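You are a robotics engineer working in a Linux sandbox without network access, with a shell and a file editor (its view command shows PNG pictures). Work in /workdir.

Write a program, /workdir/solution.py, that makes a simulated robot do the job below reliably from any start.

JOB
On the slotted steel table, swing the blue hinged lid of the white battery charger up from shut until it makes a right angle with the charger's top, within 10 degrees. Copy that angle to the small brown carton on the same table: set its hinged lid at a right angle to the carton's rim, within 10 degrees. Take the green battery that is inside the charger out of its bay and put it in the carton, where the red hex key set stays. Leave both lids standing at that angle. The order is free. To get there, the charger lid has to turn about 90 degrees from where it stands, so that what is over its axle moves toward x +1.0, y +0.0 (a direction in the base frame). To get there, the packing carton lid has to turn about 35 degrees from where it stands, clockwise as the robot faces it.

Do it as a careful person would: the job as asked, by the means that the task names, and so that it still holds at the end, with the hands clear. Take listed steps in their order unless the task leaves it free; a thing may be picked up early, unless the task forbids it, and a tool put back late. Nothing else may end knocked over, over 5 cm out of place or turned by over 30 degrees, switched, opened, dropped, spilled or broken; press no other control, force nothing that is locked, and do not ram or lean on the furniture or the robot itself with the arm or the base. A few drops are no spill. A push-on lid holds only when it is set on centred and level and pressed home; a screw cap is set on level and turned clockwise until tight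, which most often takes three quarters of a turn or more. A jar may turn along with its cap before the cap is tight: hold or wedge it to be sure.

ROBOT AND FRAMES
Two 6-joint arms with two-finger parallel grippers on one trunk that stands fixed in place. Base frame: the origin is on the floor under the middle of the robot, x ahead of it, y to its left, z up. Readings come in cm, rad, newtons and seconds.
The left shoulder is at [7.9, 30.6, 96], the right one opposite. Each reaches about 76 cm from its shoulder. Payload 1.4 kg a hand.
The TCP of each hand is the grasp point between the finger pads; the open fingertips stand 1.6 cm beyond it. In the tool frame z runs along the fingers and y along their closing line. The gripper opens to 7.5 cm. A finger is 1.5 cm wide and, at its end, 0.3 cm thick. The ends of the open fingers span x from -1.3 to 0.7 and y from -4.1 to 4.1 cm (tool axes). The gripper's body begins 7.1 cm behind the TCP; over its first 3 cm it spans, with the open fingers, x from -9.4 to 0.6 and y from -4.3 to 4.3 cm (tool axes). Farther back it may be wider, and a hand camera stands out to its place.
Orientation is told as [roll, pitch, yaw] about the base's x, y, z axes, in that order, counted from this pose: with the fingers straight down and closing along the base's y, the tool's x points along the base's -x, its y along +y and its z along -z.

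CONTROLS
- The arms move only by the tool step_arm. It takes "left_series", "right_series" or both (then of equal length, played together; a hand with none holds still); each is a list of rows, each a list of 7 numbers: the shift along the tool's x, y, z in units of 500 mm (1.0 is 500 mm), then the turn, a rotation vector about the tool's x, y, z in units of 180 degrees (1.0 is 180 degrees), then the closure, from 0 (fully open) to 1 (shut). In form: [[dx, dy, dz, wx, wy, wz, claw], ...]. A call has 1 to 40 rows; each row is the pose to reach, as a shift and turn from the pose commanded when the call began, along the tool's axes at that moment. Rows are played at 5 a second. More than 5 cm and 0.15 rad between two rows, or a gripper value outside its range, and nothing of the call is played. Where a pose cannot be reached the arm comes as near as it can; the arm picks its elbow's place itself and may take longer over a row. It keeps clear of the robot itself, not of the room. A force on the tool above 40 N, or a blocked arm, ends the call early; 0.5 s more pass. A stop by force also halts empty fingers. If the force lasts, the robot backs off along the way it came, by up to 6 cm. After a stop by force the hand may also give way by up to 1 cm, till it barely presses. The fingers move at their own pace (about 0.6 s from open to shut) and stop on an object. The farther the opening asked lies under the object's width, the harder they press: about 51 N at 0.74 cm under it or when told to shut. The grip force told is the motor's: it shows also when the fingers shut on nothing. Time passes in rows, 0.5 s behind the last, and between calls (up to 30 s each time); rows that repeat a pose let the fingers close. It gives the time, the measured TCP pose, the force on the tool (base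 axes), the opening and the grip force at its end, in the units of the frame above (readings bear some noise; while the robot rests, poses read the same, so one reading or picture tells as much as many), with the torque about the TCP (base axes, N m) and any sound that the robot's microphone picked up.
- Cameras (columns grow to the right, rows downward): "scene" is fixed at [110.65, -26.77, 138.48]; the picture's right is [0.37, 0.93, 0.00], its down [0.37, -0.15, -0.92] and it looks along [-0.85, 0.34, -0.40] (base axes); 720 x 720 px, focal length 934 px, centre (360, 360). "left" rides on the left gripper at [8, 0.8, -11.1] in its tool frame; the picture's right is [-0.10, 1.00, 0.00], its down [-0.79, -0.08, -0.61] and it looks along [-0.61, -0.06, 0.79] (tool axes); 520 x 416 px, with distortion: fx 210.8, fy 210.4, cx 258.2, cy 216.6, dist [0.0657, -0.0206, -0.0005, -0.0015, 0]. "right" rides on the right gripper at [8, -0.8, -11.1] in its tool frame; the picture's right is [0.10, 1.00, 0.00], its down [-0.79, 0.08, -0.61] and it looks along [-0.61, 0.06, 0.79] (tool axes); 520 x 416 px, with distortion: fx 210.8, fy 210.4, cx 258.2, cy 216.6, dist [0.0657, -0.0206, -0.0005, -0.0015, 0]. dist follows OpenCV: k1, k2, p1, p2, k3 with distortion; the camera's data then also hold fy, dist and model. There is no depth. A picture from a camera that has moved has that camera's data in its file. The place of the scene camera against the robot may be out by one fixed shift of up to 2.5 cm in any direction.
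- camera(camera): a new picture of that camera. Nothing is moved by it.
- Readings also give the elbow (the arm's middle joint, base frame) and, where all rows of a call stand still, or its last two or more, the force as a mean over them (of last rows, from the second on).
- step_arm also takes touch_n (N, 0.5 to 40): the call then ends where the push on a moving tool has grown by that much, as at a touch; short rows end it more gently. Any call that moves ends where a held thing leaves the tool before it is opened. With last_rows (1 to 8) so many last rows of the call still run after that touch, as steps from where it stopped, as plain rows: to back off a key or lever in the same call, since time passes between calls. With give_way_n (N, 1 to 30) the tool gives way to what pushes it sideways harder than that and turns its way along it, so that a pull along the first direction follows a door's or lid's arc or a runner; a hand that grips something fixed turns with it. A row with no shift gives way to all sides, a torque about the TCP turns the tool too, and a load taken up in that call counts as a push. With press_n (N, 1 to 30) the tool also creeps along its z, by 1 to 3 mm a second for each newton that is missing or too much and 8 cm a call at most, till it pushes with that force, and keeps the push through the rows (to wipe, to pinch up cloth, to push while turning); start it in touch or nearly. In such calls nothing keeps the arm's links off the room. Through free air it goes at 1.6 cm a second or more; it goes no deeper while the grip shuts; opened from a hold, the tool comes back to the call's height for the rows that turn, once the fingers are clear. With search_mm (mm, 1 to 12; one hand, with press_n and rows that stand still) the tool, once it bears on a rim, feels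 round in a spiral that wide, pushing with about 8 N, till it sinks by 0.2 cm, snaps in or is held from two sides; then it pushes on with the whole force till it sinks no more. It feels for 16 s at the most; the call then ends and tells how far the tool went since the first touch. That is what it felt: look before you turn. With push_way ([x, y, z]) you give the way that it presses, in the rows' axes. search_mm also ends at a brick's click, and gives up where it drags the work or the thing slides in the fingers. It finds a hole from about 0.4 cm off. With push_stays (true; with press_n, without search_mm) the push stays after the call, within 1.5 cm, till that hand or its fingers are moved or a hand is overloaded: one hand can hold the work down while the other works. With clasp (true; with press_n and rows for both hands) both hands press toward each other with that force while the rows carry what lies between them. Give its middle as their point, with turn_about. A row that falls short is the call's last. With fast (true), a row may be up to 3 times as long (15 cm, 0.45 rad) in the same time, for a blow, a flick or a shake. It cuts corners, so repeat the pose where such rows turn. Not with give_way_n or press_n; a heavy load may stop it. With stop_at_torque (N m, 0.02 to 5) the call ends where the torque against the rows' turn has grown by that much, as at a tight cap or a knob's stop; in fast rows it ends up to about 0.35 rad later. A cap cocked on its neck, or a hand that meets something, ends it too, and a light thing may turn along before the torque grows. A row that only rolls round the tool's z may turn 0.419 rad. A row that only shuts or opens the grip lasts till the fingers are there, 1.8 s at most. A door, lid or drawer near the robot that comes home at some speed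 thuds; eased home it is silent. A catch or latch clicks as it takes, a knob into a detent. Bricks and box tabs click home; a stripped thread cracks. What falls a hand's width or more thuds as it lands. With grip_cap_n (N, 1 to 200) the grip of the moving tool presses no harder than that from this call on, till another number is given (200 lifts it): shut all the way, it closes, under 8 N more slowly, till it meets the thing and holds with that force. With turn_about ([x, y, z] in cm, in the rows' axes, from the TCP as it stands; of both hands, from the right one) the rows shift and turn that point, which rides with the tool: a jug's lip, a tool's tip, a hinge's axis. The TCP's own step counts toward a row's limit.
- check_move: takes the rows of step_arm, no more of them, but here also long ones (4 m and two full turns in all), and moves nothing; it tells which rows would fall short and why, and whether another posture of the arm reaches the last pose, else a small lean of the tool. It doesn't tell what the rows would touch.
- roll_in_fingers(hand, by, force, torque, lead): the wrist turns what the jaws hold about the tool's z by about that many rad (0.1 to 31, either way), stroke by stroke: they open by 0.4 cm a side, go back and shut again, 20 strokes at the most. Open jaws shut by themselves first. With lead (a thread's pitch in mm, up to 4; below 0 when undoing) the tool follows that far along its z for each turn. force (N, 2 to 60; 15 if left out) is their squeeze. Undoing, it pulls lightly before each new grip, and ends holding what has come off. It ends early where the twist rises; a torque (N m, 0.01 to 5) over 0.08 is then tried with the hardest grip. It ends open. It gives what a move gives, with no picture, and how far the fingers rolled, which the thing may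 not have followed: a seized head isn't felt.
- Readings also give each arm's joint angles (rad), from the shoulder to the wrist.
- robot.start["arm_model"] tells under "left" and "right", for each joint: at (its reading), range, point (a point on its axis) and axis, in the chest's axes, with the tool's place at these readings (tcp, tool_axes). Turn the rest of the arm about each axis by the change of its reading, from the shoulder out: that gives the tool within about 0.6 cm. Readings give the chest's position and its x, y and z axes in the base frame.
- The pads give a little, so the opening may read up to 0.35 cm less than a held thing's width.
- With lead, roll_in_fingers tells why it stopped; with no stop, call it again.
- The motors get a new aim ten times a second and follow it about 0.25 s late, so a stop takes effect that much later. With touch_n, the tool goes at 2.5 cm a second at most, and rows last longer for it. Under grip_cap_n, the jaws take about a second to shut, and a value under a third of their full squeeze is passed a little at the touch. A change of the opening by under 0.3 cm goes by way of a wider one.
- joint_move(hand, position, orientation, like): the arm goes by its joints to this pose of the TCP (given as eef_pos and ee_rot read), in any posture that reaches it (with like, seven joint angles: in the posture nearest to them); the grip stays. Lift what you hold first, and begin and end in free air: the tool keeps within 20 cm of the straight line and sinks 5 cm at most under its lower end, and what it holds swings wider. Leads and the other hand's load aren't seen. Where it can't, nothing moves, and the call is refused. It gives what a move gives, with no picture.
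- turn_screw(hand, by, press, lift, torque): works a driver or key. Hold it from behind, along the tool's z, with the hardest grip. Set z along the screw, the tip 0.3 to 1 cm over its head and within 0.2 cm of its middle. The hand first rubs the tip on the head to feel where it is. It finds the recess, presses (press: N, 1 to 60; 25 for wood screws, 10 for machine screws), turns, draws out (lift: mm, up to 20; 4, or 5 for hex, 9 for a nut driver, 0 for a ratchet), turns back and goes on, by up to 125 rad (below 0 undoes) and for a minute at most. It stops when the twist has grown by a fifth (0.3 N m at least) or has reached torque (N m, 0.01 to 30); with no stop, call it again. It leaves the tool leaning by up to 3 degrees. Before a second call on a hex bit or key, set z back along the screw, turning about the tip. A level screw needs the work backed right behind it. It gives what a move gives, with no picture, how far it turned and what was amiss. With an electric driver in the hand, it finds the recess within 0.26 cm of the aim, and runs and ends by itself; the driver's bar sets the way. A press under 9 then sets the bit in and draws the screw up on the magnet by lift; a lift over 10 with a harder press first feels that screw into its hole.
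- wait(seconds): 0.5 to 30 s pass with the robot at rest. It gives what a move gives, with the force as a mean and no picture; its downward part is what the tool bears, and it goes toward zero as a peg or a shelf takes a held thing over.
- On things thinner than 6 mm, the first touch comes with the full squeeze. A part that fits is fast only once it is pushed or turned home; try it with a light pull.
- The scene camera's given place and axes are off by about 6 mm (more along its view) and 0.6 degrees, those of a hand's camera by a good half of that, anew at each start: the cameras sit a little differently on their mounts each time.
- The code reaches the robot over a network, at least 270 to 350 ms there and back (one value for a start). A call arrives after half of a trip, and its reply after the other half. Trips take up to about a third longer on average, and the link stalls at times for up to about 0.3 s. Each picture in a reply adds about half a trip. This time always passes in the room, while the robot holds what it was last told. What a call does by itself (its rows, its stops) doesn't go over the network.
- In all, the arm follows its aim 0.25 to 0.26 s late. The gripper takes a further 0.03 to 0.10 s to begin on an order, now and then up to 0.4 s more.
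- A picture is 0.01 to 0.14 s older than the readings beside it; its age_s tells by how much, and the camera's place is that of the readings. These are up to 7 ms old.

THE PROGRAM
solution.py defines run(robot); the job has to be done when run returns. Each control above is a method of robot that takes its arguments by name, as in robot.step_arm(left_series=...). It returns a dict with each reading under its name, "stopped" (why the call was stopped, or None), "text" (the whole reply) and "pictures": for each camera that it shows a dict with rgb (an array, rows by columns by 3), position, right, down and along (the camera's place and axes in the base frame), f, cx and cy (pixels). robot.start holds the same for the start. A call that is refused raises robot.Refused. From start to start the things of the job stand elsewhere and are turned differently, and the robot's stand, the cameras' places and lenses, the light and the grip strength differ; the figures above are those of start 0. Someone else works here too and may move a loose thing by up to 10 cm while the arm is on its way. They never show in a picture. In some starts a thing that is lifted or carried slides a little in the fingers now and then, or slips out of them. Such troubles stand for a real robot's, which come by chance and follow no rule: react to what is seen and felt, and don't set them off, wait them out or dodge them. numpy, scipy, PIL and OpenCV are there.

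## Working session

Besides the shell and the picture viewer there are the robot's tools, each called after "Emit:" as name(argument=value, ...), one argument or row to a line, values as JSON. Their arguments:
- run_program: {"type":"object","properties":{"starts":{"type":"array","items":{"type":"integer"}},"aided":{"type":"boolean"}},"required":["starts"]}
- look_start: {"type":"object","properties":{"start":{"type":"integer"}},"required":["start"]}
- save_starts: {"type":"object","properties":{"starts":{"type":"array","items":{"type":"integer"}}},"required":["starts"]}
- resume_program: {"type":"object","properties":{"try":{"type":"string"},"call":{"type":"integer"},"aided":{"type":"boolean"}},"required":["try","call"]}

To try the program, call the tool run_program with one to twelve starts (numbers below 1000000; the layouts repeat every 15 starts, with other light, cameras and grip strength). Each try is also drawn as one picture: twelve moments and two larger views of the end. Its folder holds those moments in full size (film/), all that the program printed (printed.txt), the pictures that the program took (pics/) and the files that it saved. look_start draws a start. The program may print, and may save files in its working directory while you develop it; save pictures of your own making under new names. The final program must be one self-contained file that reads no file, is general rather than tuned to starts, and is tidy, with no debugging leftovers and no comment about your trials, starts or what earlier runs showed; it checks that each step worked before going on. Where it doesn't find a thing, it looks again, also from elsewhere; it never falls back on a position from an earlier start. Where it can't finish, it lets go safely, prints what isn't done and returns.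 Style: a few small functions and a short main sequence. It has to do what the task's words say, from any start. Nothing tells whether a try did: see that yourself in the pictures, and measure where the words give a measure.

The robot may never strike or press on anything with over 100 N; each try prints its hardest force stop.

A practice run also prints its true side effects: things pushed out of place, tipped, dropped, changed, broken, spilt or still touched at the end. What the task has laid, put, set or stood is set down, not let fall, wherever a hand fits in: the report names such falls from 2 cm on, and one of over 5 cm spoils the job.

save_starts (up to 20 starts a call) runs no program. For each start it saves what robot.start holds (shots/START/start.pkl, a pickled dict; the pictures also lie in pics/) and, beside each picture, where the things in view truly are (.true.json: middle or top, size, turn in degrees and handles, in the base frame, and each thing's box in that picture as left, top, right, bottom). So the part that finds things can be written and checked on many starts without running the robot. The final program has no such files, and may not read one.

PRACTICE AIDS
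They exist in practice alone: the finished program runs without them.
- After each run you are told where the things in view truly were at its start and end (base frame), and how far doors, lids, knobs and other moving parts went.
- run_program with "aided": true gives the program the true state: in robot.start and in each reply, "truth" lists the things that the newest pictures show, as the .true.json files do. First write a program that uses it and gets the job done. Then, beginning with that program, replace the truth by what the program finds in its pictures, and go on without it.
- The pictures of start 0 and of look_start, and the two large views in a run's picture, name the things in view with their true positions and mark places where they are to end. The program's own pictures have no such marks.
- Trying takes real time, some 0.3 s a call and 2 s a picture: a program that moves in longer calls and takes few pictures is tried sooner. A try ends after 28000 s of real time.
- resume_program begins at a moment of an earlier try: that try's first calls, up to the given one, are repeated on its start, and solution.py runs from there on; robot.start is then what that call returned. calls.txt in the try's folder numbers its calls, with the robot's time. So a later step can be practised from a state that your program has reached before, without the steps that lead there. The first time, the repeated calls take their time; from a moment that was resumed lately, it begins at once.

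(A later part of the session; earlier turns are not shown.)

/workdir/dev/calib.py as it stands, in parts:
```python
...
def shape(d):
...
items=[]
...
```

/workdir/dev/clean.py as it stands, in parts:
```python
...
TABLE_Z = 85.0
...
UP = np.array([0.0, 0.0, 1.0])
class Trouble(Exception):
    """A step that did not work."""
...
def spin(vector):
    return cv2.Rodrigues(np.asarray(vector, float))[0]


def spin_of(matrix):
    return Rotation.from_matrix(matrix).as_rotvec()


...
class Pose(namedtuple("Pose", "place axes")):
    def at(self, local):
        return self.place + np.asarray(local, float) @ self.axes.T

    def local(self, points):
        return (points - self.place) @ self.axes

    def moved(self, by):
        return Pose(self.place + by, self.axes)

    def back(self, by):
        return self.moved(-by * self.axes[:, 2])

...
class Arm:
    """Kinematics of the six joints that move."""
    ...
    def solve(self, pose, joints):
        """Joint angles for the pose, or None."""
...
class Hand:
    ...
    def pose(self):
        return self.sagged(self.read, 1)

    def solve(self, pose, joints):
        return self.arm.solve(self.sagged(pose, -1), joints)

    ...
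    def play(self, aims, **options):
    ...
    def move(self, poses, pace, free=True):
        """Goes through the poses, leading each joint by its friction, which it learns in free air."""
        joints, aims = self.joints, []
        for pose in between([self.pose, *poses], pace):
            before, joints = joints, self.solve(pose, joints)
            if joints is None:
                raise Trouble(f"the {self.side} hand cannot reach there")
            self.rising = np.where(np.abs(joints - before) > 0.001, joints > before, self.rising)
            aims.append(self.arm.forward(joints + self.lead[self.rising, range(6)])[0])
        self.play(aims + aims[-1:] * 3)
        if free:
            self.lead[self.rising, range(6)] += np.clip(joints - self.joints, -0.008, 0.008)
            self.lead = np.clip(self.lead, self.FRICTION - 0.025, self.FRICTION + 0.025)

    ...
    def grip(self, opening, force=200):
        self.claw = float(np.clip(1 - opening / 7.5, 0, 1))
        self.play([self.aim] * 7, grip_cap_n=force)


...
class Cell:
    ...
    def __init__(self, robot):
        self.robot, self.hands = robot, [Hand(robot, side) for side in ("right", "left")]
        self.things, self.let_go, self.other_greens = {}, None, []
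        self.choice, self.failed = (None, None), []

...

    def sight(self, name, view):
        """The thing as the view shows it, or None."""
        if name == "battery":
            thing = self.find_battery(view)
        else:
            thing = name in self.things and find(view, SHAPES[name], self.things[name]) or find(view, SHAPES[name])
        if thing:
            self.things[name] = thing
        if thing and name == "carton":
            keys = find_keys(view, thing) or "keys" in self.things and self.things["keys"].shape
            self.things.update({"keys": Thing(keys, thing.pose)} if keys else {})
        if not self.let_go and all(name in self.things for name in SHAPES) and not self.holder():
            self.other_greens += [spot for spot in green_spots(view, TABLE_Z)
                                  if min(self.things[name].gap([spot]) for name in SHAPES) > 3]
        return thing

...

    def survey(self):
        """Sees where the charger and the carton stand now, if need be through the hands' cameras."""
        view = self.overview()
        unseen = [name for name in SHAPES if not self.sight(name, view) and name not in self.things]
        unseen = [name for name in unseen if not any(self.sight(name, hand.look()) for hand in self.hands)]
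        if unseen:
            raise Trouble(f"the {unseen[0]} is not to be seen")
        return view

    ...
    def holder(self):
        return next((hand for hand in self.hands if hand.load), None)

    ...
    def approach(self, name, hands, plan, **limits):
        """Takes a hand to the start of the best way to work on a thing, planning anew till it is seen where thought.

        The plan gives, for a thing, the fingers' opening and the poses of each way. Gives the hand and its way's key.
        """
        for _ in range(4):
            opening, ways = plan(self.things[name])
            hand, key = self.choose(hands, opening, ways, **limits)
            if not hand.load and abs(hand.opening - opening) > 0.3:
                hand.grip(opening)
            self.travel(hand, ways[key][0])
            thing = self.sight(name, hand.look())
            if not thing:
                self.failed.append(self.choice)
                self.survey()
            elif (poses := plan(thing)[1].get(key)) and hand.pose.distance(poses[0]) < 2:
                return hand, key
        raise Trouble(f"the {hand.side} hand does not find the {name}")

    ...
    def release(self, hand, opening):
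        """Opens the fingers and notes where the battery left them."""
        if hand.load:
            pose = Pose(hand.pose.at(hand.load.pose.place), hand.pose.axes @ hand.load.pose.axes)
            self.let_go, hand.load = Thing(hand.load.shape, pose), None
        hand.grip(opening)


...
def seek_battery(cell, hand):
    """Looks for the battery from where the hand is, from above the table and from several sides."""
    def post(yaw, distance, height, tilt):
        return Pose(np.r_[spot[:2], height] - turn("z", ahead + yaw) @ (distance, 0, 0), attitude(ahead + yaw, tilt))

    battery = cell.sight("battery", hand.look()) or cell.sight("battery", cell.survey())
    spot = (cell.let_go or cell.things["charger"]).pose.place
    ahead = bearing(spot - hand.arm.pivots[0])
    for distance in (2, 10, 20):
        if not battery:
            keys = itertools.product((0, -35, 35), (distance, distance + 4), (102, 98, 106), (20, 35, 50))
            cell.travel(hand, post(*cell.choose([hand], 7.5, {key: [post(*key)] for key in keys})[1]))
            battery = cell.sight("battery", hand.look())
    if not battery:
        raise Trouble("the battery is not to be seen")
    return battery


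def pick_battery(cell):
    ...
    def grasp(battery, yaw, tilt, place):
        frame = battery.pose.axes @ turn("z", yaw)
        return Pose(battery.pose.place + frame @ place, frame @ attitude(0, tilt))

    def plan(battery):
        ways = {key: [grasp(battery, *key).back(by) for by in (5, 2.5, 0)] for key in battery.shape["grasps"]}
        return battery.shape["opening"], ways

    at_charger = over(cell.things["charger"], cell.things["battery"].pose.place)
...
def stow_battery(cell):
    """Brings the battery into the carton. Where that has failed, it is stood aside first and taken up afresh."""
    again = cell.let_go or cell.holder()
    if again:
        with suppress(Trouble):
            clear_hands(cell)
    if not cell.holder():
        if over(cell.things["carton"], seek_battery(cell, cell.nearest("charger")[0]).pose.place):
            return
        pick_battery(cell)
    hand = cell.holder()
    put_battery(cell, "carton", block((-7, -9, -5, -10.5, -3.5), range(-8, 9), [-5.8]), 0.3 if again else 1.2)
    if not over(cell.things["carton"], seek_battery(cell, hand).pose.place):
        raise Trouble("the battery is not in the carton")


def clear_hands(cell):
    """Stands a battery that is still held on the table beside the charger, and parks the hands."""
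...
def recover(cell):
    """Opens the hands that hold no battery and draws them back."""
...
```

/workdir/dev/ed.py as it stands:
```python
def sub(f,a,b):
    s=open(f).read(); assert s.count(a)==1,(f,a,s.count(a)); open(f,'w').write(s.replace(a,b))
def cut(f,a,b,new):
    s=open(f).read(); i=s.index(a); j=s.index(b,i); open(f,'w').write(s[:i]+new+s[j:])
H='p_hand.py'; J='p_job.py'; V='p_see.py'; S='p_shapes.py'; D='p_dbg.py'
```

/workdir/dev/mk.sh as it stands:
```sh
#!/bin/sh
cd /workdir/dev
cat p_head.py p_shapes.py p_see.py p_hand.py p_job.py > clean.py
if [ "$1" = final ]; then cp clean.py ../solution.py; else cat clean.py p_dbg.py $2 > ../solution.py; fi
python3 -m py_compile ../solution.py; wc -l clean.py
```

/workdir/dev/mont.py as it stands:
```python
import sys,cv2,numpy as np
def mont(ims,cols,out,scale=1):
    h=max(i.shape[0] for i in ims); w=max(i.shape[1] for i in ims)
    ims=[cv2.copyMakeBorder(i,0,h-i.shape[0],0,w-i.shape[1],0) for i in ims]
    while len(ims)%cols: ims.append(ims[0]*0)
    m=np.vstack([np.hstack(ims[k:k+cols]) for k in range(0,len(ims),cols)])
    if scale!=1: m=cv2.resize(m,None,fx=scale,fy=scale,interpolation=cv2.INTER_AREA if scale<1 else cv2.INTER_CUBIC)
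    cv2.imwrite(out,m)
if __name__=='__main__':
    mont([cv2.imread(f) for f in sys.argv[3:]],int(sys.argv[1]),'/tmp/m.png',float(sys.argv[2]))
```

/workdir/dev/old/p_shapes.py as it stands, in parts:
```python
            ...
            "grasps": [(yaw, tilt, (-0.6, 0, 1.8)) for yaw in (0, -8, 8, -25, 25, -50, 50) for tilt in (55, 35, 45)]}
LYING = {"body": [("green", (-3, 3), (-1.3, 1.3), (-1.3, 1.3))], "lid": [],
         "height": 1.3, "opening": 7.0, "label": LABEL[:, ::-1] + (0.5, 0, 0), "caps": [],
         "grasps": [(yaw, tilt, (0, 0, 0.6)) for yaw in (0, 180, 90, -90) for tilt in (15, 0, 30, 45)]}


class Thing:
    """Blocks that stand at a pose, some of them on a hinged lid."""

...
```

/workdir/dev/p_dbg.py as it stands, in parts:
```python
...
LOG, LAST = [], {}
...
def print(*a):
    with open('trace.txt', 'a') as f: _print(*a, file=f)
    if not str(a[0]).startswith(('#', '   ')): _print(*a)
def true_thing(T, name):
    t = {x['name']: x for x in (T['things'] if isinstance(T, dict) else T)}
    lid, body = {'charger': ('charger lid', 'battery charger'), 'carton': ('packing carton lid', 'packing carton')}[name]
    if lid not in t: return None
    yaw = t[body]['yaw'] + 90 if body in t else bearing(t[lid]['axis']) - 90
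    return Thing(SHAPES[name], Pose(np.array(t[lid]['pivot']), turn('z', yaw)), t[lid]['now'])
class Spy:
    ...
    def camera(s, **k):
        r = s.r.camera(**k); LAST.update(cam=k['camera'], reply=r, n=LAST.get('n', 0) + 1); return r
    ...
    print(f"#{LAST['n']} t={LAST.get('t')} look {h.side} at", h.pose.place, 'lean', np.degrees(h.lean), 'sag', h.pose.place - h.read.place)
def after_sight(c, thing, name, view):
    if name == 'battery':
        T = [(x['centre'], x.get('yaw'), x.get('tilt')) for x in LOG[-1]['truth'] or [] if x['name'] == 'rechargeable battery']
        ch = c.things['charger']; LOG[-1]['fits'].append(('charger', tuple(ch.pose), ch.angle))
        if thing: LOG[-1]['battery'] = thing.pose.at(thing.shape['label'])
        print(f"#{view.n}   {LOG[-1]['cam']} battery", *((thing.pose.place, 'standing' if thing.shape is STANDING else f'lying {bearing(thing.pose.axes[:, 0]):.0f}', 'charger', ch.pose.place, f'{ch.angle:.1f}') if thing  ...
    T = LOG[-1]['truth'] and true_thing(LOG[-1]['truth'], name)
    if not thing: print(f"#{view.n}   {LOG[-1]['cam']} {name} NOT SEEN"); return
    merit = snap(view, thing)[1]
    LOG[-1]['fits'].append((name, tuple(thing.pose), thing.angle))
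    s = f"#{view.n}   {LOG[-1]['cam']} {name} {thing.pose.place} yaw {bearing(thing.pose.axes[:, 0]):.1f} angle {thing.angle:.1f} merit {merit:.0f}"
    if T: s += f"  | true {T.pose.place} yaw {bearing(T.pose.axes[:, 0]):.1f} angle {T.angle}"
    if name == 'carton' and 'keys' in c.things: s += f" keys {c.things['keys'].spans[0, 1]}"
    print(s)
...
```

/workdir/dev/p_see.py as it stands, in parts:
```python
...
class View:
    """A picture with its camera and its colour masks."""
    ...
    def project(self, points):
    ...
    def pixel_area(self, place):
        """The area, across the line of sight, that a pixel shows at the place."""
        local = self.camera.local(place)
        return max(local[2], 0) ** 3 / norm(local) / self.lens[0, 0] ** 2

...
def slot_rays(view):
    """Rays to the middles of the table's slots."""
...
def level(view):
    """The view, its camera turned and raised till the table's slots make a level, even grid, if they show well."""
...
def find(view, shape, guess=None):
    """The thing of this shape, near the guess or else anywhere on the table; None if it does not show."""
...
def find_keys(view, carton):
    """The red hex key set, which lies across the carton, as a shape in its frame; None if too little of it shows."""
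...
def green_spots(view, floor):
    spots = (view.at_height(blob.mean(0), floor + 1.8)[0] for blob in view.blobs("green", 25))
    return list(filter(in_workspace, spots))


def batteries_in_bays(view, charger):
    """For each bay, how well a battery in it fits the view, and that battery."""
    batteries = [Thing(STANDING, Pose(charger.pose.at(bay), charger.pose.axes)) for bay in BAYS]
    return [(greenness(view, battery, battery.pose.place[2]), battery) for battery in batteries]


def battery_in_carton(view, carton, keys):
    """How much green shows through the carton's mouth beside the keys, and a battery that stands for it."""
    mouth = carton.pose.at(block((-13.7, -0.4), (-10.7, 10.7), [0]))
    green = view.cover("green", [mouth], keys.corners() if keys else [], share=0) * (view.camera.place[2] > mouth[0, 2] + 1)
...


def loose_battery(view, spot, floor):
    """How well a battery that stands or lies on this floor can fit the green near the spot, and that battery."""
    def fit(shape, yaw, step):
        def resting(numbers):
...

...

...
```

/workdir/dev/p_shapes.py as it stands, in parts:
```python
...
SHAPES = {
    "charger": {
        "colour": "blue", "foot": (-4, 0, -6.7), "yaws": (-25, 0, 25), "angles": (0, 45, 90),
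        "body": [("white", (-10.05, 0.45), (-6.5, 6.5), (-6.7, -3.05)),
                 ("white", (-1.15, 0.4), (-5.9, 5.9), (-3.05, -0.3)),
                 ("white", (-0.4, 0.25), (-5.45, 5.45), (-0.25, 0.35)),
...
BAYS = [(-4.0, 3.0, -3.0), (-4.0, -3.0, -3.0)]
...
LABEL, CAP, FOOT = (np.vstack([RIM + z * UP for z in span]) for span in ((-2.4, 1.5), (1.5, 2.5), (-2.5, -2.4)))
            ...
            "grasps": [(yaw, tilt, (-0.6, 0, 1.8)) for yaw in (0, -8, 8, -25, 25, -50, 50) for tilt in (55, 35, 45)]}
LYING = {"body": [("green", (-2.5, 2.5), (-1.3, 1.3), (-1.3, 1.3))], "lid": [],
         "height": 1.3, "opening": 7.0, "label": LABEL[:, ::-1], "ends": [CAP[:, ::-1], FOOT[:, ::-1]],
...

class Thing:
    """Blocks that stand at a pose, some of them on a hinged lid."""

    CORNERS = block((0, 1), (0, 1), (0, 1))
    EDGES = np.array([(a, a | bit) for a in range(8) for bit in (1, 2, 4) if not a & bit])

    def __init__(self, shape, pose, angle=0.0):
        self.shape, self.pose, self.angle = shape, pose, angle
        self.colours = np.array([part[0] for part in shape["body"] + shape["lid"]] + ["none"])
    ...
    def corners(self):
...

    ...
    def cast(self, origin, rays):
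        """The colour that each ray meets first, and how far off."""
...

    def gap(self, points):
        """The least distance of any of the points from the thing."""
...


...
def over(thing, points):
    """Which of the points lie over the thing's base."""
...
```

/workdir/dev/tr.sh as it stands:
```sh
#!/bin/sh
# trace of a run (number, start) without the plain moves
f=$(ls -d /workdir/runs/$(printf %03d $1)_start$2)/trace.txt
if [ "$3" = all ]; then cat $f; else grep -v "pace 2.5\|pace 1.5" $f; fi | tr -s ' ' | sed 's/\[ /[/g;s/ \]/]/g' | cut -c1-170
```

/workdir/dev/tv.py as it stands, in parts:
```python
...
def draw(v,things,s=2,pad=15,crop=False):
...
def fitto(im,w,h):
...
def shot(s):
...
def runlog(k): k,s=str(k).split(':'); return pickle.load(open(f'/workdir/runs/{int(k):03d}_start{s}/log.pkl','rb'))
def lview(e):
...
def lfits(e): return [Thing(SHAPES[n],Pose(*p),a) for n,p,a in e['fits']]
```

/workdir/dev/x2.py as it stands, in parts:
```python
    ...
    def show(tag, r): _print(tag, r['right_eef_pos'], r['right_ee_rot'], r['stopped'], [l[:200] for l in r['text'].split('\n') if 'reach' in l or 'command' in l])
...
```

```bash
cd /workdir/dev; python3 - <<'E'
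from ed import *
cut(S,"LYING = {","class Thing:",'''LYING = {"body": [("green", (-3, 3), (-1.3, 1.3), (-1.3, 1.3))], "lid": [],
         "height": 1.3, "opening": 7.0, "label": (LABEL + 0.45 * UP)[:, ::-1],
         "ends": [(end + 0.45 * UP)[:, ::-1] for end in (CAP, FOOT)],
         "grasps": [(yaw, tilt, (0, 0, 0.6)) for yaw in (0, 180, 90, -90) for tilt in (15, 0, 30, 45)]}


''')
sub(V,'''def batteries_in_bays(''','''def hides(thing, view, spot):
    sight = spot - view.camera.place
    return thing.cast(view.camera.place, sight[None] / norm(sight))[1][0] < norm(sight) - 1


def batteries_in_bays(''')
cut(J,"    def sight(self","    def survey(",'''    def sight(self, name, view, anywhere=True):
        """The thing as the view shows it, where it last was or else anywhere; None if it does not show."""
        if name == "battery":
            thing = self.find_battery(view)
        else:
            thing = name in self.things and find(view, SHAPES[name], self.things[name])
            thing = thing or anywhere and find(view, SHAPES[name])
        if thing:
            self.things[name] = thing
        if thing and name == "carton":
            keys = find_keys(view, thing) or "keys" in self.things and self.things["keys"].shape
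            self.things.update({"keys": Thing(keys, thing.pose)} if keys else {})
        if self.let_go is None and all(name in self.things for name in SHAPES) and not self.holder():
            self.other_greens += [spot for spot in green_spots(view, TABLE_Z)
                                  if min(self.things[name].gap([spot]) for name in SHAPES) > 3]
        return thing

    def find_battery(self, view):
        """The battery in a bay or, once it has been let go, as the green that fits best near there and is new."""
        charger, carton = (self.sight(name, view, anywhere=False) or self.things[name] for name in SHAPES)
        found, near = batteries_in_bays(view, charger), charger.pose.place
        if self.let_go is not None:
            found, near = found + [battery_in_carton(view, carton, self.things.get("keys"))], self.let_go
            found += [loose_battery(view, spot, floor) for floor in (TABLE_Z + 0.1, charger.pose.at(BAYS[0])[2])
                      for spot in green_spots(view, floor) if over(charger, spot) == (floor > TABLE_Z + 1)
                      and not (over(carton, spot) or hides(carton, view, spot) or hides(charger, view, spot))
                      and all(norm(spot - old) > 5 for old in self.other_greens)]
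        found = [(pixels * view.pixel_area(battery.pose.place), battery) for pixels, battery in found]
        found = [(area / (8 + norm(battery.pose.place - near)), battery) for area, battery in found if area > 0.3]
        return max(found, key=lambda fit: fit[0], default=(0, None))[1]

''')
cut(J,"        if hand.load:\n            pose = Pose(","        hand.grip(opening)",'''        if hand.load:
            self.let_go, hand.load = hand.pose.at(hand.load.pose.place), None
''')
sub(J,"self.let_go, self.other_greens = {}, None, []","self.let_go, self.other_greens = {}, None, []")
sub(J,'''    spot = (cell.let_go or cell.things["charger"]).pose.place
''','''    spot = cell.things["charger"].pose.place if cell.let_go is None else cell.let_go
''')
sub(J,'''    again = cell.let_go or cell.holder()
    if again:
        with suppress(Trouble):
            clear_hands(cell)
''','''    again = cell.let_go is not None or cell.holder()
    if again:
        with suppress(Trouble):
            clear_hands(cell)
        recover(cell)
''')
sub(H,'''        self.play(aims + aims[-1:] * 3)
''','''        self.play(aims + aims[-1:] * 3)
        if self.load and self.opening < 2:
            raise Trouble(f"the {self.side} hand has lost the battery")
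''')
sub(J,'''        ways = {key: [grasp(battery, *key).back(by) for by in (5, 2.5, 0)] for key in battery.shape["grasps"]}
        return battery.shape["opening"], ways
''','''        holds = {key: grasp(battery, *key) for key in battery.shape["grasps"]}
        ways = {key: [hold.back(5), hold.back(2.5), hold, hold.moved(3.9 * UP)] for key, hold in holds.items()}
        return battery.shape["opening"], ways
''')
sub(D,"def after_sight(c, thing, name, view):\n","def after_sight(c, thing, name, view, anywhere=True):\n    if not anywhere:\n        if thing and name == 'carton': LOG[-1]['fits'].append((name, tuple(thing.pose), thing.angle))\n        return\n")
E
cat > t14.py <<'E'
# in-carton and bay scores on all logged views with truth
from tv import *
for d in sorted(glob.glob('/workdir/runs/*/log.pkl')):
    name=d.split('/')[-2]
    if int(name[:3])<int(sys.argv[1]): continue
    carton=keys=charger=None; last=None; out={'in':[], 'out':[], 'bay':[], 'nobay':[]}
    for e in pickle.load(open(d,'rb')):
        if not e.get('truth') or 'camera' not in e: continue
        v=lview(e)
        B=[x for x in e['truth'] if x['name']=='rechargeable battery' and x['centre'][0]<68]
        if B: last=np.array(B[0]['centre'])
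        F={('charger' if f.shape is SHAPES['charger'] else 'carton'):f for f in lfits(e)}
        if 'charger' in F and F['charger'].angle>80 and last is not None:
            px,b=max(batteries_in_bays(v,F['charger']),key=lambda f:f[0])
            out['bay' if abs(last[2]-88.7)<.3 else 'nobay'].append(f"{e['cam'][0]}{px*v.pixel_area(b.pose.place):.1f}")
        c=F.get('carton') or (carton and e['cam']!='scene' and last is not None and last[2]<88.5 and find(v,SHAPES['carton'],carton))
        if c:
            carton=c; keys=find_keys(v,c) or keys
        if carton and last is not None and (c or e['cam']!='scene'):
            px,b=battery_in_carton(v,carton,keys and Thing(keys,carton.pose)); a=px*v.pixel_area(b.pose.place)
            inn=over(carton,last) and last[2]<89
            if inn or a>0.05: out['in' if inn else 'out'].append(f"{e['n']}{e['cam'][0]}{'' if c else '?'}:{a:.2f}")
    print(name,{k:' '.join(x[:5] if k!='out' else x) for k,x in out.items() if k!='nobay'},'nobay',max([float(x[1:]) for x in out['nobay']],default=None))
E
./mk.sh dev; python3 t14.py 16
```

```text
991 clean.py
016_start300 {'in': '86l:0.94 87s:1.73 90s:1.71 92l:2.84 94l:2.01', 'out': '', 'bay': 'r1.1 r0.5 r1.7 r1.6 r2.0'} nobay 0.0
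017_start302 {'in': '63l:1.04 64s:0.00 67s:0.00 69l:3.13 71l:3.21', 'out': '', 'bay': 'r0.1 r1.6 r1.6 r1.8'} nobay 0.0
017_start303 {'in': '68s:0.00 71r:0.00 72s:0.00 73s:0.00 74s:0.00', 'out': '50r?:0.06', 'bay': 'r0.1 r1.6 r1.6 r2.0'} nobay 2.2
017_start304 {'in': '45r:2.55 46s:0.16 49s:0.16 51l:2.38 53l:0.37', 'out': '', 'bay': 'r1.2 r0.5 r1.6 r1.5 r2.0'} nobay 0.0
017_start307 {'in': '42r:2.59 43s:0.00 46s:0.00 48l:2.95 50l:1.88', 'out': '', 'bay': 'r-0.0 r0.7 r1.4 r1.7 r1.7'} nobay 0.0
017_start308 {'in': '59s:0.96 62r:0.00 63s:0.92 65r:2.82 66s:0.96', 'out': '', 'bay': 'r0.5 r0.0 r1.7 r1.7 r2.0'} nobay 0.0
017_start309 {'in': '37r:2.30 38s:3.70 41s:3.69 43r:2.55 45r:2.21', 'out': '', 'bay': 'r0.1 r1.6 r1.7 r2.0'} nobay 0.0
017_start310 {'in': '91r:0.00 92s:2.69 93s:2.70 96s:2.80 98l:2.38', 'out': '', 'bay': 'r0.2 r0.0 r1.7 r0.8 r0.2'} nobay 1.7
017_start312 {'in': '42r:2.53 43s:2.13 46s:2.08 48l:3.17 50l:1.80', 'out': '', 'bay': 'r0.2 r1.7 r1.7 r2.0'} nobay 0.0
018_start120 {'in': '', 'out': '', 'bay': 'r0.0 r0.1 r0.0 r0.0 r0.1'} nobay None
018_start307 {'in': '', 'out': '', 'bay': ''} nobay None
018_start312 {'in': '', 'out': '', 'bay': 'r0.1'} nobay None
019_start307 {'in': '', 'out': '', 'bay': ''} nobay None
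019_start312 {'in': '', 'out': '', 'bay': 'r0.0 r0.2 r0.7 r0.2'} nobay None
020_start126 {'in': '', 'out': '', 'bay': 'r1.6 r1.3 r1.6 r1.1'} nobay None
020_start307 {'in': '', 'out': '', 'bay': 'r1.7 r1.4 r1.7 r1.3 r1.7'} nobay None
020_start312 {'in': '', 'out': '', 'bay': 'r1.7 r0.6 r1.7 r0.7 r1.7'} nobay None
021_start126 {'in': '', 'out': '', 'bay': 'r1.6 r0.6 r1.6 r0.8'} nobay None
021_start303 {'in': '', 'out': '', 'bay': ''} nobay None
021_start307 {'in': '', 'out': '', 'bay': 'r1.7 r1.4 r1.7 r0.2 r1.7'} nobay None
021_start310 {'in': '', 'out': '', 'bay': 'r1.7 r0.1 r1.7 r-0.0 r1.7'} nobay None
022_start126 {'in': '57r:3.53 58s:0.00 61s:0.00 63l:2.94 65l:2.94', 'out': '', 'bay': 'r1.3 r1.6 r1.6 r2.0'} nobay 0.0
022_start303 {'in': '53r:3.50 54s:0.00 57s:0.00 59l:2.44 61l:0.99', 'out': '', 'bay': 'r0.1 r1.6 r1.6 r2.0'} nobay 0.0
022_start307 {'in': '43r:2.74 44s:0.00 47s:0.00 49l:2.89 51l:1.93', 'out': '', 'bay': 'r1.1 r1.7 r1.7 r2.0'} nobay 0.0
022_start308 {'in': '129s:0.00 132r:1.56 133s:0.00 135r:2.46 138s:0.00', 'out': '', 'bay': 'r0.9 r0.3 r1.7 r1.6 r2.0'} nobay 0.0
022_start310 {'in': '54s:1.64 81l:2.24 82s:2.38 85s:2.38 87l:1.87', 'out': '53s:0.69', 'bay': 'r0.8 r1.6 r1.6 r2.0 s-1.5'} nobay -1.5
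```

```bash
cd /workdir/dev; ./tr.sh 22 310 all | sed -n '/^#4[0-9] grip right (0, 30)/,/^#82/p' | grep -v "scene charger" | cut -c1-170
```

```text
#43 grip right (0, 30) -> 2.49 28.6
#44 t=116.2 move right pace 0.7 to [58.37 -14.61 94.51] err [-0.19 -0.06 -0.42] F [-0.3, 0.1, -2.1] open 2.49
#45 t=118.3 move right pace 1.5 to [55.08 -14.59 96.79] err [-0.21 -0.25 -0.4] F [4.5, 1.1, -0.3] open 2.49
#46 scene carton [56.56 18.24 91.11] yaw 66.6 angle 124.7 merit 176 | true [56.5 18.6 91.1] yaw 66.0 angle 125.0 keys [1.6 5.6]
 chose right (0, 30, ((-7.0), (-3.0), (-5.8)))
#47 t=145.9 move right pace 2.5 to [56.28 10.19 97.69] err [0.13 -0.06 -0.3] F [-14.3, -9.5, -5.1] open 2.51
#48 t=145.9 look right at [56.4 10.13 97.39] lean [-2.46 7.96 0.8] sag [-1.82 -1.58 -3.06]
#48 right carton [55.27 19.04 94.37] yaw 65.5 angle 120.0 merit 54 | true [56.5 18.6 91.1] yaw 66.0 angle 125.0 keys [1.45 5.45]
 chose right (0, 30, ((-7.0), (-3.0), (-5.8)))
#49 t=173.6 move right pace 2.5 to [54.84 11. 100.92] err [0.05 0.05 0.76] F [-9.2, -7.6, -3.3] open 2.51
#50 t=173.6 look right at [54.89 11.05 101.68] lean [-2.46 7.96 0.8] sag [-1.75 -1.56 -3.12]
#50 right carton [56.69 20.17 96.73] yaw 68.8 angle 114.8 merit 0 | true [56.5 18.6 91.1] yaw 66.0 angle 125.0 keys [2.05 6.05]
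stow_battery: there is no room or reach for the hand
 !! resync
#53 scene carton [56.55 18.24 91.11] yaw 66.9 angle 124.6 merit 160 | true [56.5 18.6 91.1] yaw 66.0 angle 125.0 keys [1.6 5.6]
#54 scene carton [56.57 18.25 91.11] yaw 66.5 angle 124.7 merit 156 | true [56.5 18.6 91.1] yaw 66.0 angle 125.0 keys [1.6 5.6]
 chose right (7, 0, ((-9.0), (14.0), (-6.7)))
#55 t=212.6 move right pace 2.5 to [55.51 -3.58 97.58] err [-0.22 -0.08 -0.4] F [0.2, 0.2, 1.1] open 2.51
#56 t=212.6 look right at [55.59 -3.74 97.33] lean [-3.45 7.25 1.16] sag [-1.72 -1.74 -2.63]
#56 right charger [65.42 -18.22 91.69] yaw -0.5 angle 77.5 merit 24 | true [64.9 -17. 91.7] yaw 0.0 angle 90.6
#57 t=218.6 move right pace 1.0 to [56.27 -4.23 90.33] err [-0.07 -0.2 0.13] F [0.6, 0.7, 1.7] open 2.51
#58 t=220.9 move right pace 0.3 to [56.27 -4.23 89.38] err [0.23 0.06 0.39] F [1.1, -0.2, 2.5] open 2.51
#59 grip right (4.31,) -> 4.29 0.1
#60 t=226.2 move right pace 1.2 to [56.27 -4.23 97.03] err [0.01 -0.12 0.02] F [0.2, 0.3, -1.5] open 4.29
#61 t=231.8 move right pace 2.5 to [32. -36. 103.] err [0.01 0.05 0.16] F [0.5, -0.5, -1.8] open 4.29
#62 grip right (7.5,) -> 7.5 0.0
#63 t=234.3 look right at [32.59 -36.66 104.05] lean [-4.08 4.9 1.05] sag [-2.34 0.11 -1.32]
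#63 right battery [56.11 -4.53 87.6] standing charger [62.74 -17.94 91.68] 90.7 | true [([58.6, -3.4, 87.5], -54.0, 0)]
 chose left (0, 45, (-0.6, 0, 1.8))
#64 grip left (4.6,) -> 4.62 0.0
#65 t=244.5 move left pace 2.5 to [51.97 -4.53 92.94] err [0.24 0.11 0.06] F [-5.3, 5.9, -1.0] open 4.62
#66 t=244.5 look left at [51.61 -4.05 92.38] lean [0.18 2.71 -1.57] sag [-0.6 0.37 -0.61]
#66 left battery [58.03 -3.72 87.6] standing charger [64.56 -17.69 91.7] 90.8 | true [([58.6, -3.4, 87.5], -54.0, 0), ([79.5, 14.9, 87.9], -65.0, 0)]
 chose left (-8, 45, (-0.6, 0, 1.8))
#67 t=248.7 move left pace 2.5 to [53.94 -3.14 92.94] err [0.43 0.38 -1.1] F [5.8, -4.5, 0.2] open 4.62
#68 t=248.7 look left at [54.43 -2.76 91.81] lean [0.44 2.67 -1.82] sag [-0.65 0.29 -0.76]
#68 left battery [58.13 -3.47 87.6] standing charger [64.64 -17.52 91.71] 91.0 | true [([58.6, -3.4, 87.5], -54.0, 0), ([79.5, 14.9, 87.9], -65.0, 0)]
#69 t=252.3 move left pace 1.0 to [57.53 -3.39 89.4] err [0.12 -0.13 0.26] F [-8.0, 4.4, -1.6] open 4.62
#70 t=254.0 move left pace 1.0 to [57.53 -3.39 89.4] err [-0.02 0. -0.12] F [1.2, -1.0, 0.9] open 4.62
#71 grip left (0, 30) -> 2.53 29.9
#72 t=259.7 move left pace 0.7 to [57.39 -3.31 93.09] err [-0.15 0.13 -0.25] F [-8.1, 5.3, -1.9] open 2.53
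#73 t=261.8 move left pace 1.5 to [54.62 -2.9 95.95] err [-0.31 0. -0.81] F [7.2, -4.6, 1.9] open 2.53
#74 scene carton [56.55 18.27 91.11] yaw 66.5 angle 124.7 merit 180 | true [56.5 18.6 91.1] yaw 66.0 angle 125.0 keys [1.6 5.6]
 chose left (13, 0, ((-7.0), (-2.0), (-5.8)))
#75 t=275.9 move left pace 2.5 to [55.29 11.24 97.8] err [-0.19 0.04 -0.22] F [-5.2, 2.3, -3.2] open 2.53
#76 t=275.9 look left at [55.45 11.08 97.99] lean [0.25 1.68 -1.72] sag [-0.68 0.06 -0.3]
#76 left carton [55.88 18.37 91.06] yaw 66.4 angle 124.7 merit 70 | true [56.5 18.6 91.1] yaw 66.0 angle 125.0 keys [1.6 5.6]
#77 t=281.9 move left pace 1.0 to [54.57 11.35 90.53] err [-0.3 0.28 -0.51] F [-1.9, -0.1, 1.2] open 2.53
#78 t=284.0 move left pace 0.3 to [54.57 11.35 89.58] err [0.24 -0.06 0.31] F [4.0, -1.2, 3.8] open 2.53
#79 grip left (4.33,) -> 4.29 0.0
#80 t=289.7 move left pace 1.2 to [54.57 11.35 97.23] err [0.14 -0.03 0.43] F [-6.4, 2.2, -2.5] open 4.29
#81 t=289.7 look left at [54.7 11.31 97.75] lean [0.22 1.71 -1.75] sag [-0.7 0.05 -0.21]
#81 left battery [55.16 11.1 88.17] standing charger [64.34 -17.62 91.73] 90.6 | true [([54.8, 11.8, 87.8], -67.0, 0), ([79.5, 14.9, 87.9], -65.0, 0)]
```

```bash
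cd /workdir/dev; grep " look right" ../runs/022_start310/trace.txt | cut -c1-150; python3 - <<'E'
from tv import *
L=runlog('22:310'); ims=[]
for n in (48,50,56,63):
    e=[x for x in L if x['n']==n][0]; v=lview(e); im=draw(v,lfits(e))
    r=slot_rays(v); print(n,len(r))
    for p in v.project(v.camera.place+r*10): cv2.circle(im,tuple(np.round(p*2).astype(int)),3,(255,0,255),-1)
    ims.append(fitto(im,780,624))
mont(ims,2,'/tmp/m.png')
E
```

```text
#9 t=29.9 look right at [ 52.29 -18.92 101.09] lean [-2.49  7.54  1.44] sag [-2.18 -1.39 -1.84]
#11 t=33.9 look right at [ 51.99 -17.77 102.42] lean [-2.34  7.83  1.37] sag [-2.13 -1.29 -2.23]
#13 t=38.6 look right at [ 49.34 -17.9   94.36] lean [-2.17  8.25  0.51] sag [-1.64 -1.26 -2.88]
#21 t=59.0 look right at [ 52.19 -17.64 103.58] lean [-2.68  7.8   1.31] sag [-2.05 -1.36 -2.19]
#23 t=63.4 look right at [ 49.74 -18.07  96.8 ] lean [-2.33  7.94  0.78] sag [-1.71 -1.25 -2.58]
#37 t=97.5 look right at [ 51.93 -17.64 103.28] lean [-2.46  7.91  1.34] sag [-2.12 -1.32 -2.28]
#38 t=97.5 look right at [ 51.94 -17.63 103.26] lean [-2.44  7.87  1.36] sag [-2.11 -1.3  -2.29]
#41 t=106.2 look right at [ 54.   -14.71  93.57] lean [-2.46  7.96  0.8 ] sag [-1.71 -1.39 -2.45]
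#48 t=145.9 look right at [56.4  10.13 97.39] lean [-2.46  7.96  0.8 ] sag [-1.82 -1.58 -3.06]
#50 t=173.6 look right at [ 54.89  11.05 101.68] lean [-2.46  7.96  0.8 ] sag [-1.75 -1.56 -3.12]
#56 t=212.6 look right at [55.59 -3.74 97.33] lean [-3.45  7.25  1.16] sag [-1.72 -1.74 -2.63]
#63 t=234.3 look right at [ 32.59 -36.66 104.05] lean [-4.08  4.9   1.05] sag [-2.34  0.11 -1.32]
48 22
50 6
56 131
63 29
```

View /tmp/m.png

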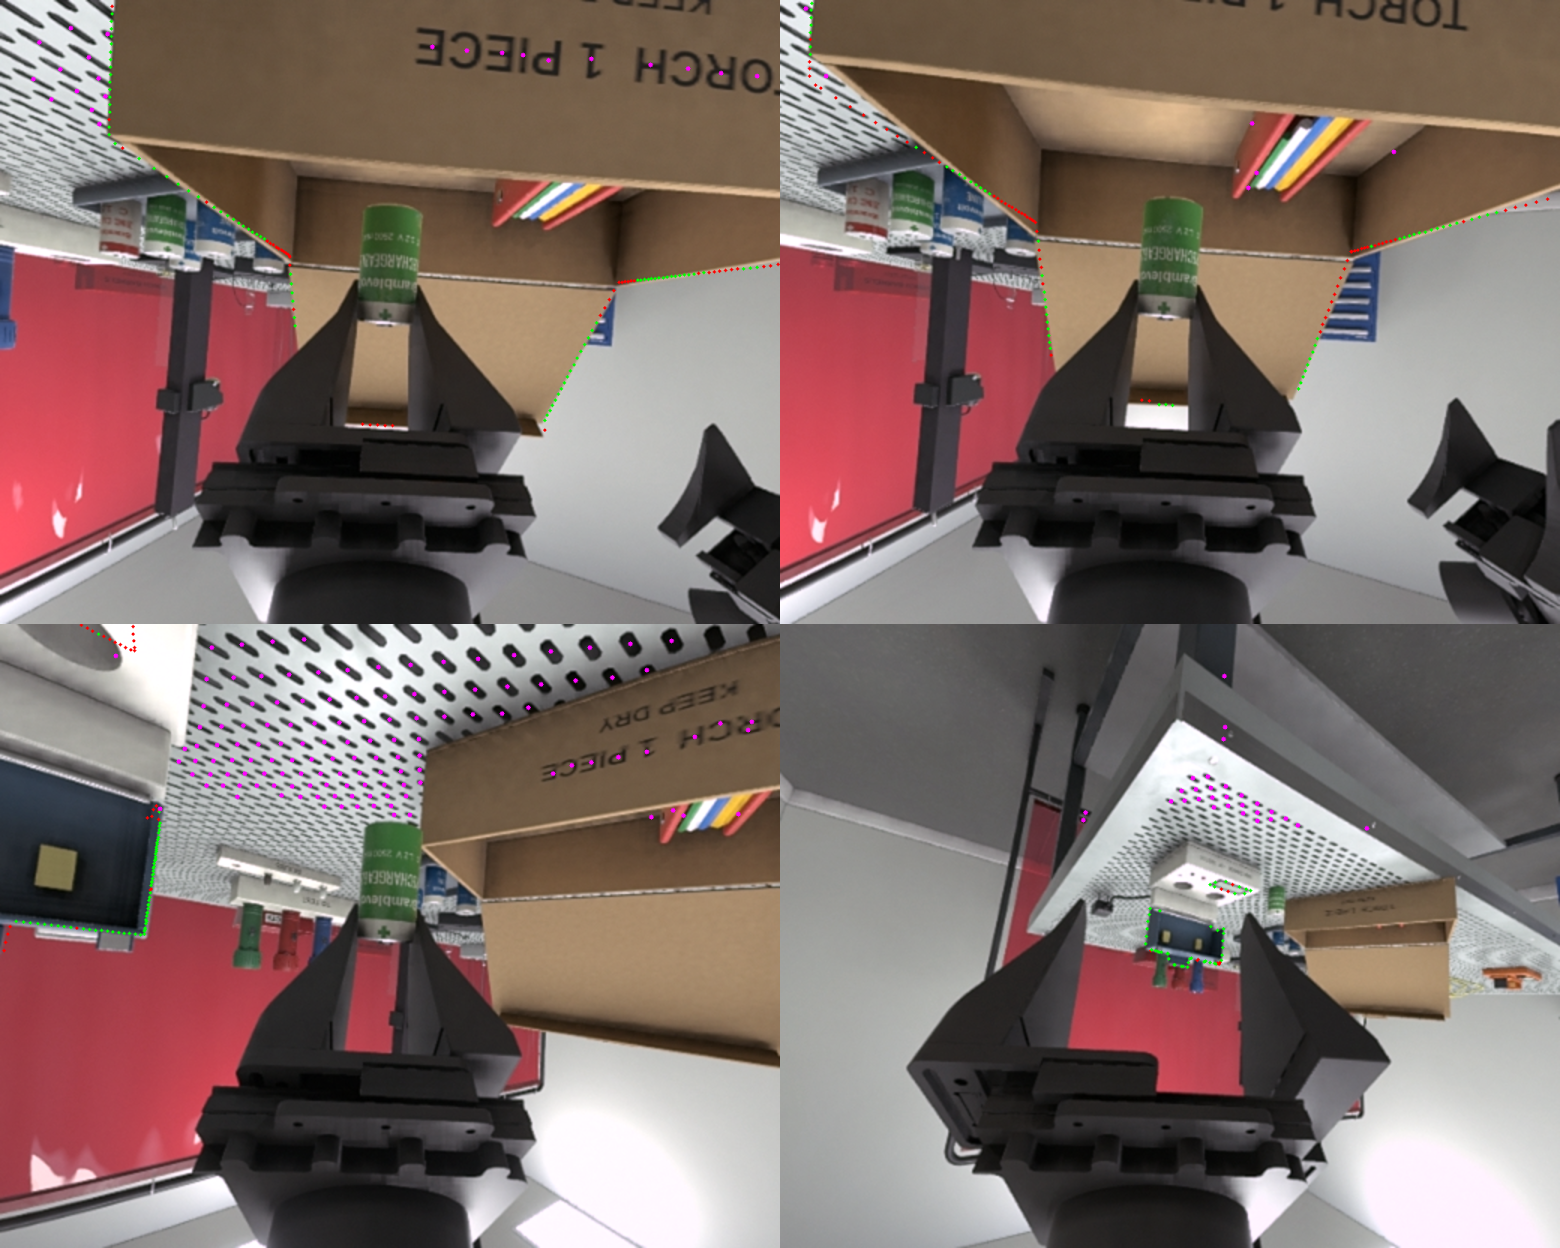

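```bash
cd /workdir/dev; head -c 1800 calib.py; echo; ls -d ../runs/*/ | wc -l; python3 - <<'E'
from tv import *
st,_=shot(0)
for k,v in st['arm_model']['right'].items(): print(k,np.round(np.array(v,float),2).tolist())
print(runlog('22:310')[3].keys(), runlog('22:310')[3]['pic'].keys())
E
```

```text
from tv import *
from scipy.sparse import lil_matrix
src=open('p_see.py').read(); i=src.index('def outline'); j=src.index('def borders')
exec(src[i:j].replace('def outline','def outline2').replace('thing.on_lid[edge[keep] // 12]','edge[keep],np.concatenate([(np.arange(n) + 0.7) / (n + 0.4) for n in counts])[keep]'))
D=dict(w=5.9,front=-6.5,top=.3,low=-2.95,sk=-1.15,tab=-8.1,tw=1.75,tl=-.05,tt=.3,ft=-7.15,f0=4.75,f1=5.6,fz=-2.5,fl=-2.95,d0=-9.55,d1=-7.25,dy0=-.55,dy1=5.0,back=-.3,dz=-2.9)
def shape(d):
    g=type('g',(),d)
    return {**SHAPES['charger'],
    "body": [("white", (-10.05, 0.45), (-6.5, 6.5), (-6.7, g.dz-.05)),("white", (-1.15, 0.4), (-5.9, 5.9), (-2.95, -0.3)),("white", (-0.4, 0.25), (-5.45, 5.45), (-0.25, 0.35)),
             ("dark", (g.d0,g.d1), (g.dy0,g.dy1), (g.dz-.1, g.dz))],
    "lid": [("blue", (g.front, g.back), (-g.w, g.w), (0.0, g.top)),("blue", (g.front, g.front+.2), (-g.w, g.w), (g.low, 0.0)),
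            ("blue", (g.front+.2, g.sk), (-g.w, .2-g.w), (g.low, 0.0)),("blue", (g.front+.2, g.sk), (g.w-.2, g.w), (g.low, 0.0)),
            ("blue", (g.tab, g.front), (-g.tw, g.tw), (g.tl, g.tt)),
            ("blue", (g.ft, g.front), (-g.f1, -g.f0), (g.fl, g.fz)),("blue", (g.ft, g.front), (g.f0, g.f1), (g.fl, g.fz))]}
items=[]
for run in sys.argv[1:]:
    seen=[]
    for e in runlog(run):
        if e['fits'] and e['fits'][0][0]=='charger':
            ch=lfits(e)[0]; T=true_thing(e['truth'],'charger')
            key=np.r_[e['camera'][0],T.angle]
            if any(norm(key-k)<2 for k in seen): continue
            seen.append(key); items.append([lview(e),ch,T,run,e['n']])
for s in (0,5,6,7,11,13,14,20,21,26,30):
    st,T=shot(s); v=View(st['pictures']['scene']); level(v); T=true_thing(T,'charger'); items.append([v,find(v,SHAPES['charger'],T),T,'shot
54
at [-0.01, 0.47, 0.0, 1.63, 1.04, 1.58, -0.0]
range [[-2.58, 3.02], [-1.54, 2.06], [0.0, 0.0], [0.03, 3.05], [-1.54, 1.54], [0.03, 3.11], [-2.06, 2.06]]
point [[6.0, -30.0, -4.09], [8.0, -30.01, 0.0], [8.0, -30.01, 0.0], [19.87, -30.07, 23.58], [44.08, -30.19, 16.5], [48.08, -30.21, 9.13], [44.15, -30.21, 5.58]]
axis [[0.0, 0.0, 1.0], [0.0, 1.0, 0.0], [0.0, 0.0, 0.0], [0.0, 1.0, 0.0], [0.0, 1.0, 0.0], [-1.0, 0.0, -0.01], [0.01, -0.01, -1.0]]
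slides [0.0, 0.0, 0.0, 0.0, 0.0, 0.0, 0.0]
tcp [39.82, -30.29, -7.55]
tool_axes [[-1.0, 0.0, -0.01], [0.0, 1.0, -0.01], [0.01, -0.01, -1.0]]
dict_keys(['n', 'cam', 'pic', 'truth', 'camera', 'free', 'fits', 'pose', 'opening']) dict_keys(['position', 'right', 'down', 'along', 'f', 'cx', 'cy', 'fy', 'dist', 'model', 'age_s', 'rgb'])
```

```bash
cd /workdir/dev; cat > sag1.py <<'E'
from tv import *
st,_=shot(0); arms={s:Arm(st,s) for s in ('left','right')}
out=[]
for d in sorted(glob.glob('/workdir/runs/*/log.pkl')):
    name=d.split('/')[-2]
    if int(name[:3])<13: continue
    for e in pickle.load(open(d,'rb')):
        if e.get('cam','scene')=='scene' or 'pose' not in e or 'free' not in e: continue
        v=lview(e); pose=Pose(*e['pose']); pic=View(e['pic']).camera; cam=v.camera
        maxes=np.array([[-0.10 if e['cam']=='left' else 0.1,1,0],[-0.79,-0.08 if e['cam']=='left' else .08,-0.61],[-0.61,-0.06 if e['cam']=='left' else .06,0.79]]).T
        maxes=spin(spin_of(maxes)); ra=pic.axes@maxes.T; read=Pose(pic.place-ra@[8,0.8 if e['cam']=='left' else -0.8,-11.1],ra)
        A=arms[e['cam']]; A.low=A.low-.0; q=A.solve(read,A.zero)
        if q is None: continue
        n=len(slot_rays(v)); w=level(lview(e)); ok=w.camera is not v.camera and not np.array_equal(w.camera.place,v.camera.place)
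        if not ok: continue
        xy=None
        for f in lfits(e):
            nm='charger' if f.shape is SHAPES['charger'] else 'carton'; T=e['truth'] and true_thing(e['truth'],nm)
            if T and abs(f.angle-T.angle)<3 and abs(f.pose.place[2]-T.pose.place[2])<.4: xy=(cam.place+T.pose.place-f.pose.place-pic.place)[:2]
        out.append(dict(run=name,side=e['cam'],n=e['n'],slots=n,q=q,read=tuple(read),pic=tuple(pic),w=spin_of(w.camera.axes@pic.axes.T),dz=w.camera.place[2]-pic.place[2],xy=xy))
pickle.dump(out,open('/tmp/sag.pkl','wb')); print(len(out))
E
time python3 sag1.py; python3 - <<'E'
import pickle,numpy as np
np.set_printoptions(precision=2,suppress=True,linewidth=170)
D=pickle.load(open('/tmp/sag.pkl','rb'))
for e in D:
    if e['run'] in('022_start310',): print(e['side'],e['n'],e['slots'],e['q'],np.degrees(e['w']),'dz %.2f'%e['dz'],e['xy'])
E
```

```text
482
right 9 141 [0.3  0.33 1.42 0.58 1.79 0.21] [-4.81  6.31  1.39] dz -0.18 [ 0.15 -0.57]
right 11 120 [0.32 0.25 1.51 0.48 1.8  0.28] [-4.98  6.41  1.32] dz -0.50 [ 0.13 -0.65]
right 13 85 [ 0.38  0.1   2.18 -0.28  1.89  0.26] [-5.47  6.36  0.56] dz -1.13 None
right 17 82 [ 0.32  0.29  1.86 -0.06  1.82  0.23] [-5.25  6.39  1.02] dz -0.85 [ 0.08 -0.53]
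right 21 115 [0.32 0.24 1.5  0.47 1.78 0.27] [-5.2   6.29  1.3 ] dz -0.43 [ 0.06 -0.45]
right 23 104 [ 0.36  0.09  2.05 -0.08  1.86  0.27] [-5.35  6.32  0.73] dz -0.98 [ 0.14 -0.77]
right 29 105 [0.31 0.31 1.73 0.08 1.81 0.24] [-5.14  6.53  1.05] dz -0.71 [ 0.07 -0.48]
right 31 131 [0.28 0.45 1.4  0.34 1.78 0.24] [-4.94  6.53  1.05] dz -0.60 [ 0.11 -0.42]
right 33 119 [0.26 0.66 0.99 0.59 1.75 0.23] [-4.63  6.66  1.22] dz -0.54 [ 0.15 -0.43]
right 37 134 [0.32 0.24 1.51 0.48 1.79 0.28] [-5.1   6.43  1.21] dz -0.52 [ 0.21 -0.64]
right 38 129 [0.32 0.24 1.51 0.48 1.79 0.28] [-5.06  6.42  1.27] dz -0.53 [ 0.19 -0.65]
right 41 83 [ 0.4   0.33  1.86 -0.1   1.89  0.3 ] [-5.65  6.12  0.82] dz -0.87 [ 0.14 -0.8 ]
right 56 131 [0.48 0.55 1.31 0.31 1.51 0.01] [-6.24  4.94  1.11] dz -0.65 None
right 63 29 [-0.44 -0.35  1.96  0.88  1.03 -0.7 ] [-0.19  6.38  0.95] dz 0.17 [0.2  0.97]
left 66 132 [0.74 0.82 1.01 0.69 2.07 0.58] [ 2.11  1.66 -1.65] dz -0.35 [0.33 1.35]
left 68 104 [0.67 0.8  1.08 0.53 1.95 0.42] [ 2.13  1.64 -1.86] dz -0.41 [0.24 1.14]
left 76 110 [0.36 0.7  0.93 0.92 1.58 0.03] [ 0.83  1.51 -1.82] dz -0.16 [0.62 0.49]
left 81 111 [0.36 0.65 1.04 0.87 1.58 0.02] [ 0.88  1.45 -1.8 ] dz -0.09 [0.6  0.88]
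left 87 204 [-0.02 -0.34  2.17  0.5   1.28 -0.28] [ 0.53  0.75 -1.41] dz -0.09 [0.33 0.37]
left 89 116 [-0.28 -0.12  2.34 -0.17  0.83  0.04] [ 0.42  0.3  -1.36] dz -0.19 [0.51 0.24]
left 93 83 [-0.02 -0.1   2.34 -0.25  1.15 -0.05] [ 0.96  0.78 -1.16] dz -0.19 [0.76 0.31]
left 95 51 [ 0.13 -0.16  2.4  -0.29  1.36 -0.17] [ 1.3   1.02 -1.59] dz -0.09 [0.75 0.47]
left 99 173 [-0.   -0.36  2.17  0.56  1.28 -0.26] [ 0.43  0.74 -1.75] dz -0.11 [0.32 0.35]
real	1m45.484s
user	1m44.262s
sys	0m1.811s
```

```bash
cd /workdir/dev; python3 - <<'E'
from tv import *
L=runlog('22:310'); ims=[]
for n in (48,50):
    e=[x for x in L if x['n']==n][0]; v=lview(e); T=true_thing(e['truth'],'carton'); im=draw(v,[])
    print('cam',v.camera.place,'pic',e['pic']['position'],'along',v.camera.axes[:,2],e['pic']['along'], 'tool',e['pose'][0],e['pose'][1][:,2])
    for th,col in ((T,(255,255,0)),(lfits(e)[0],(255,0,255))):
        for a,b in th.corners()[[1,2,3,4,5]][:,th.EDGES].reshape(-1,2,3):
            P=np.linspace(a,b,30); P=P[v.camera.local(P)[:,2]>1.5]
            if len(P)>1: cv2.polylines(im,[np.round(v.project(P)*2).astype(np.int32)],False,col,1)
    ims.append(im)
mont(ims,2,'/tmp/m.png')
E
```

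```text
cam [51.2  -2.6  97.27] pic [53.02 -0.85 98.49] along [0.37 0.93 0.05] [0.37 0.91 0.18] tool [56.4  10.13 97.39] [ 0.35  0.74 -0.57]
cam [ 50.06  -1.81 101.22] pic [ 51.69  -0.21 101.55] along [0.34 0.94 0.07] [0.35 0.92 0.19] tool [ 54.89  11.05 101.68] [ 0.34  0.76 -0.55]
```

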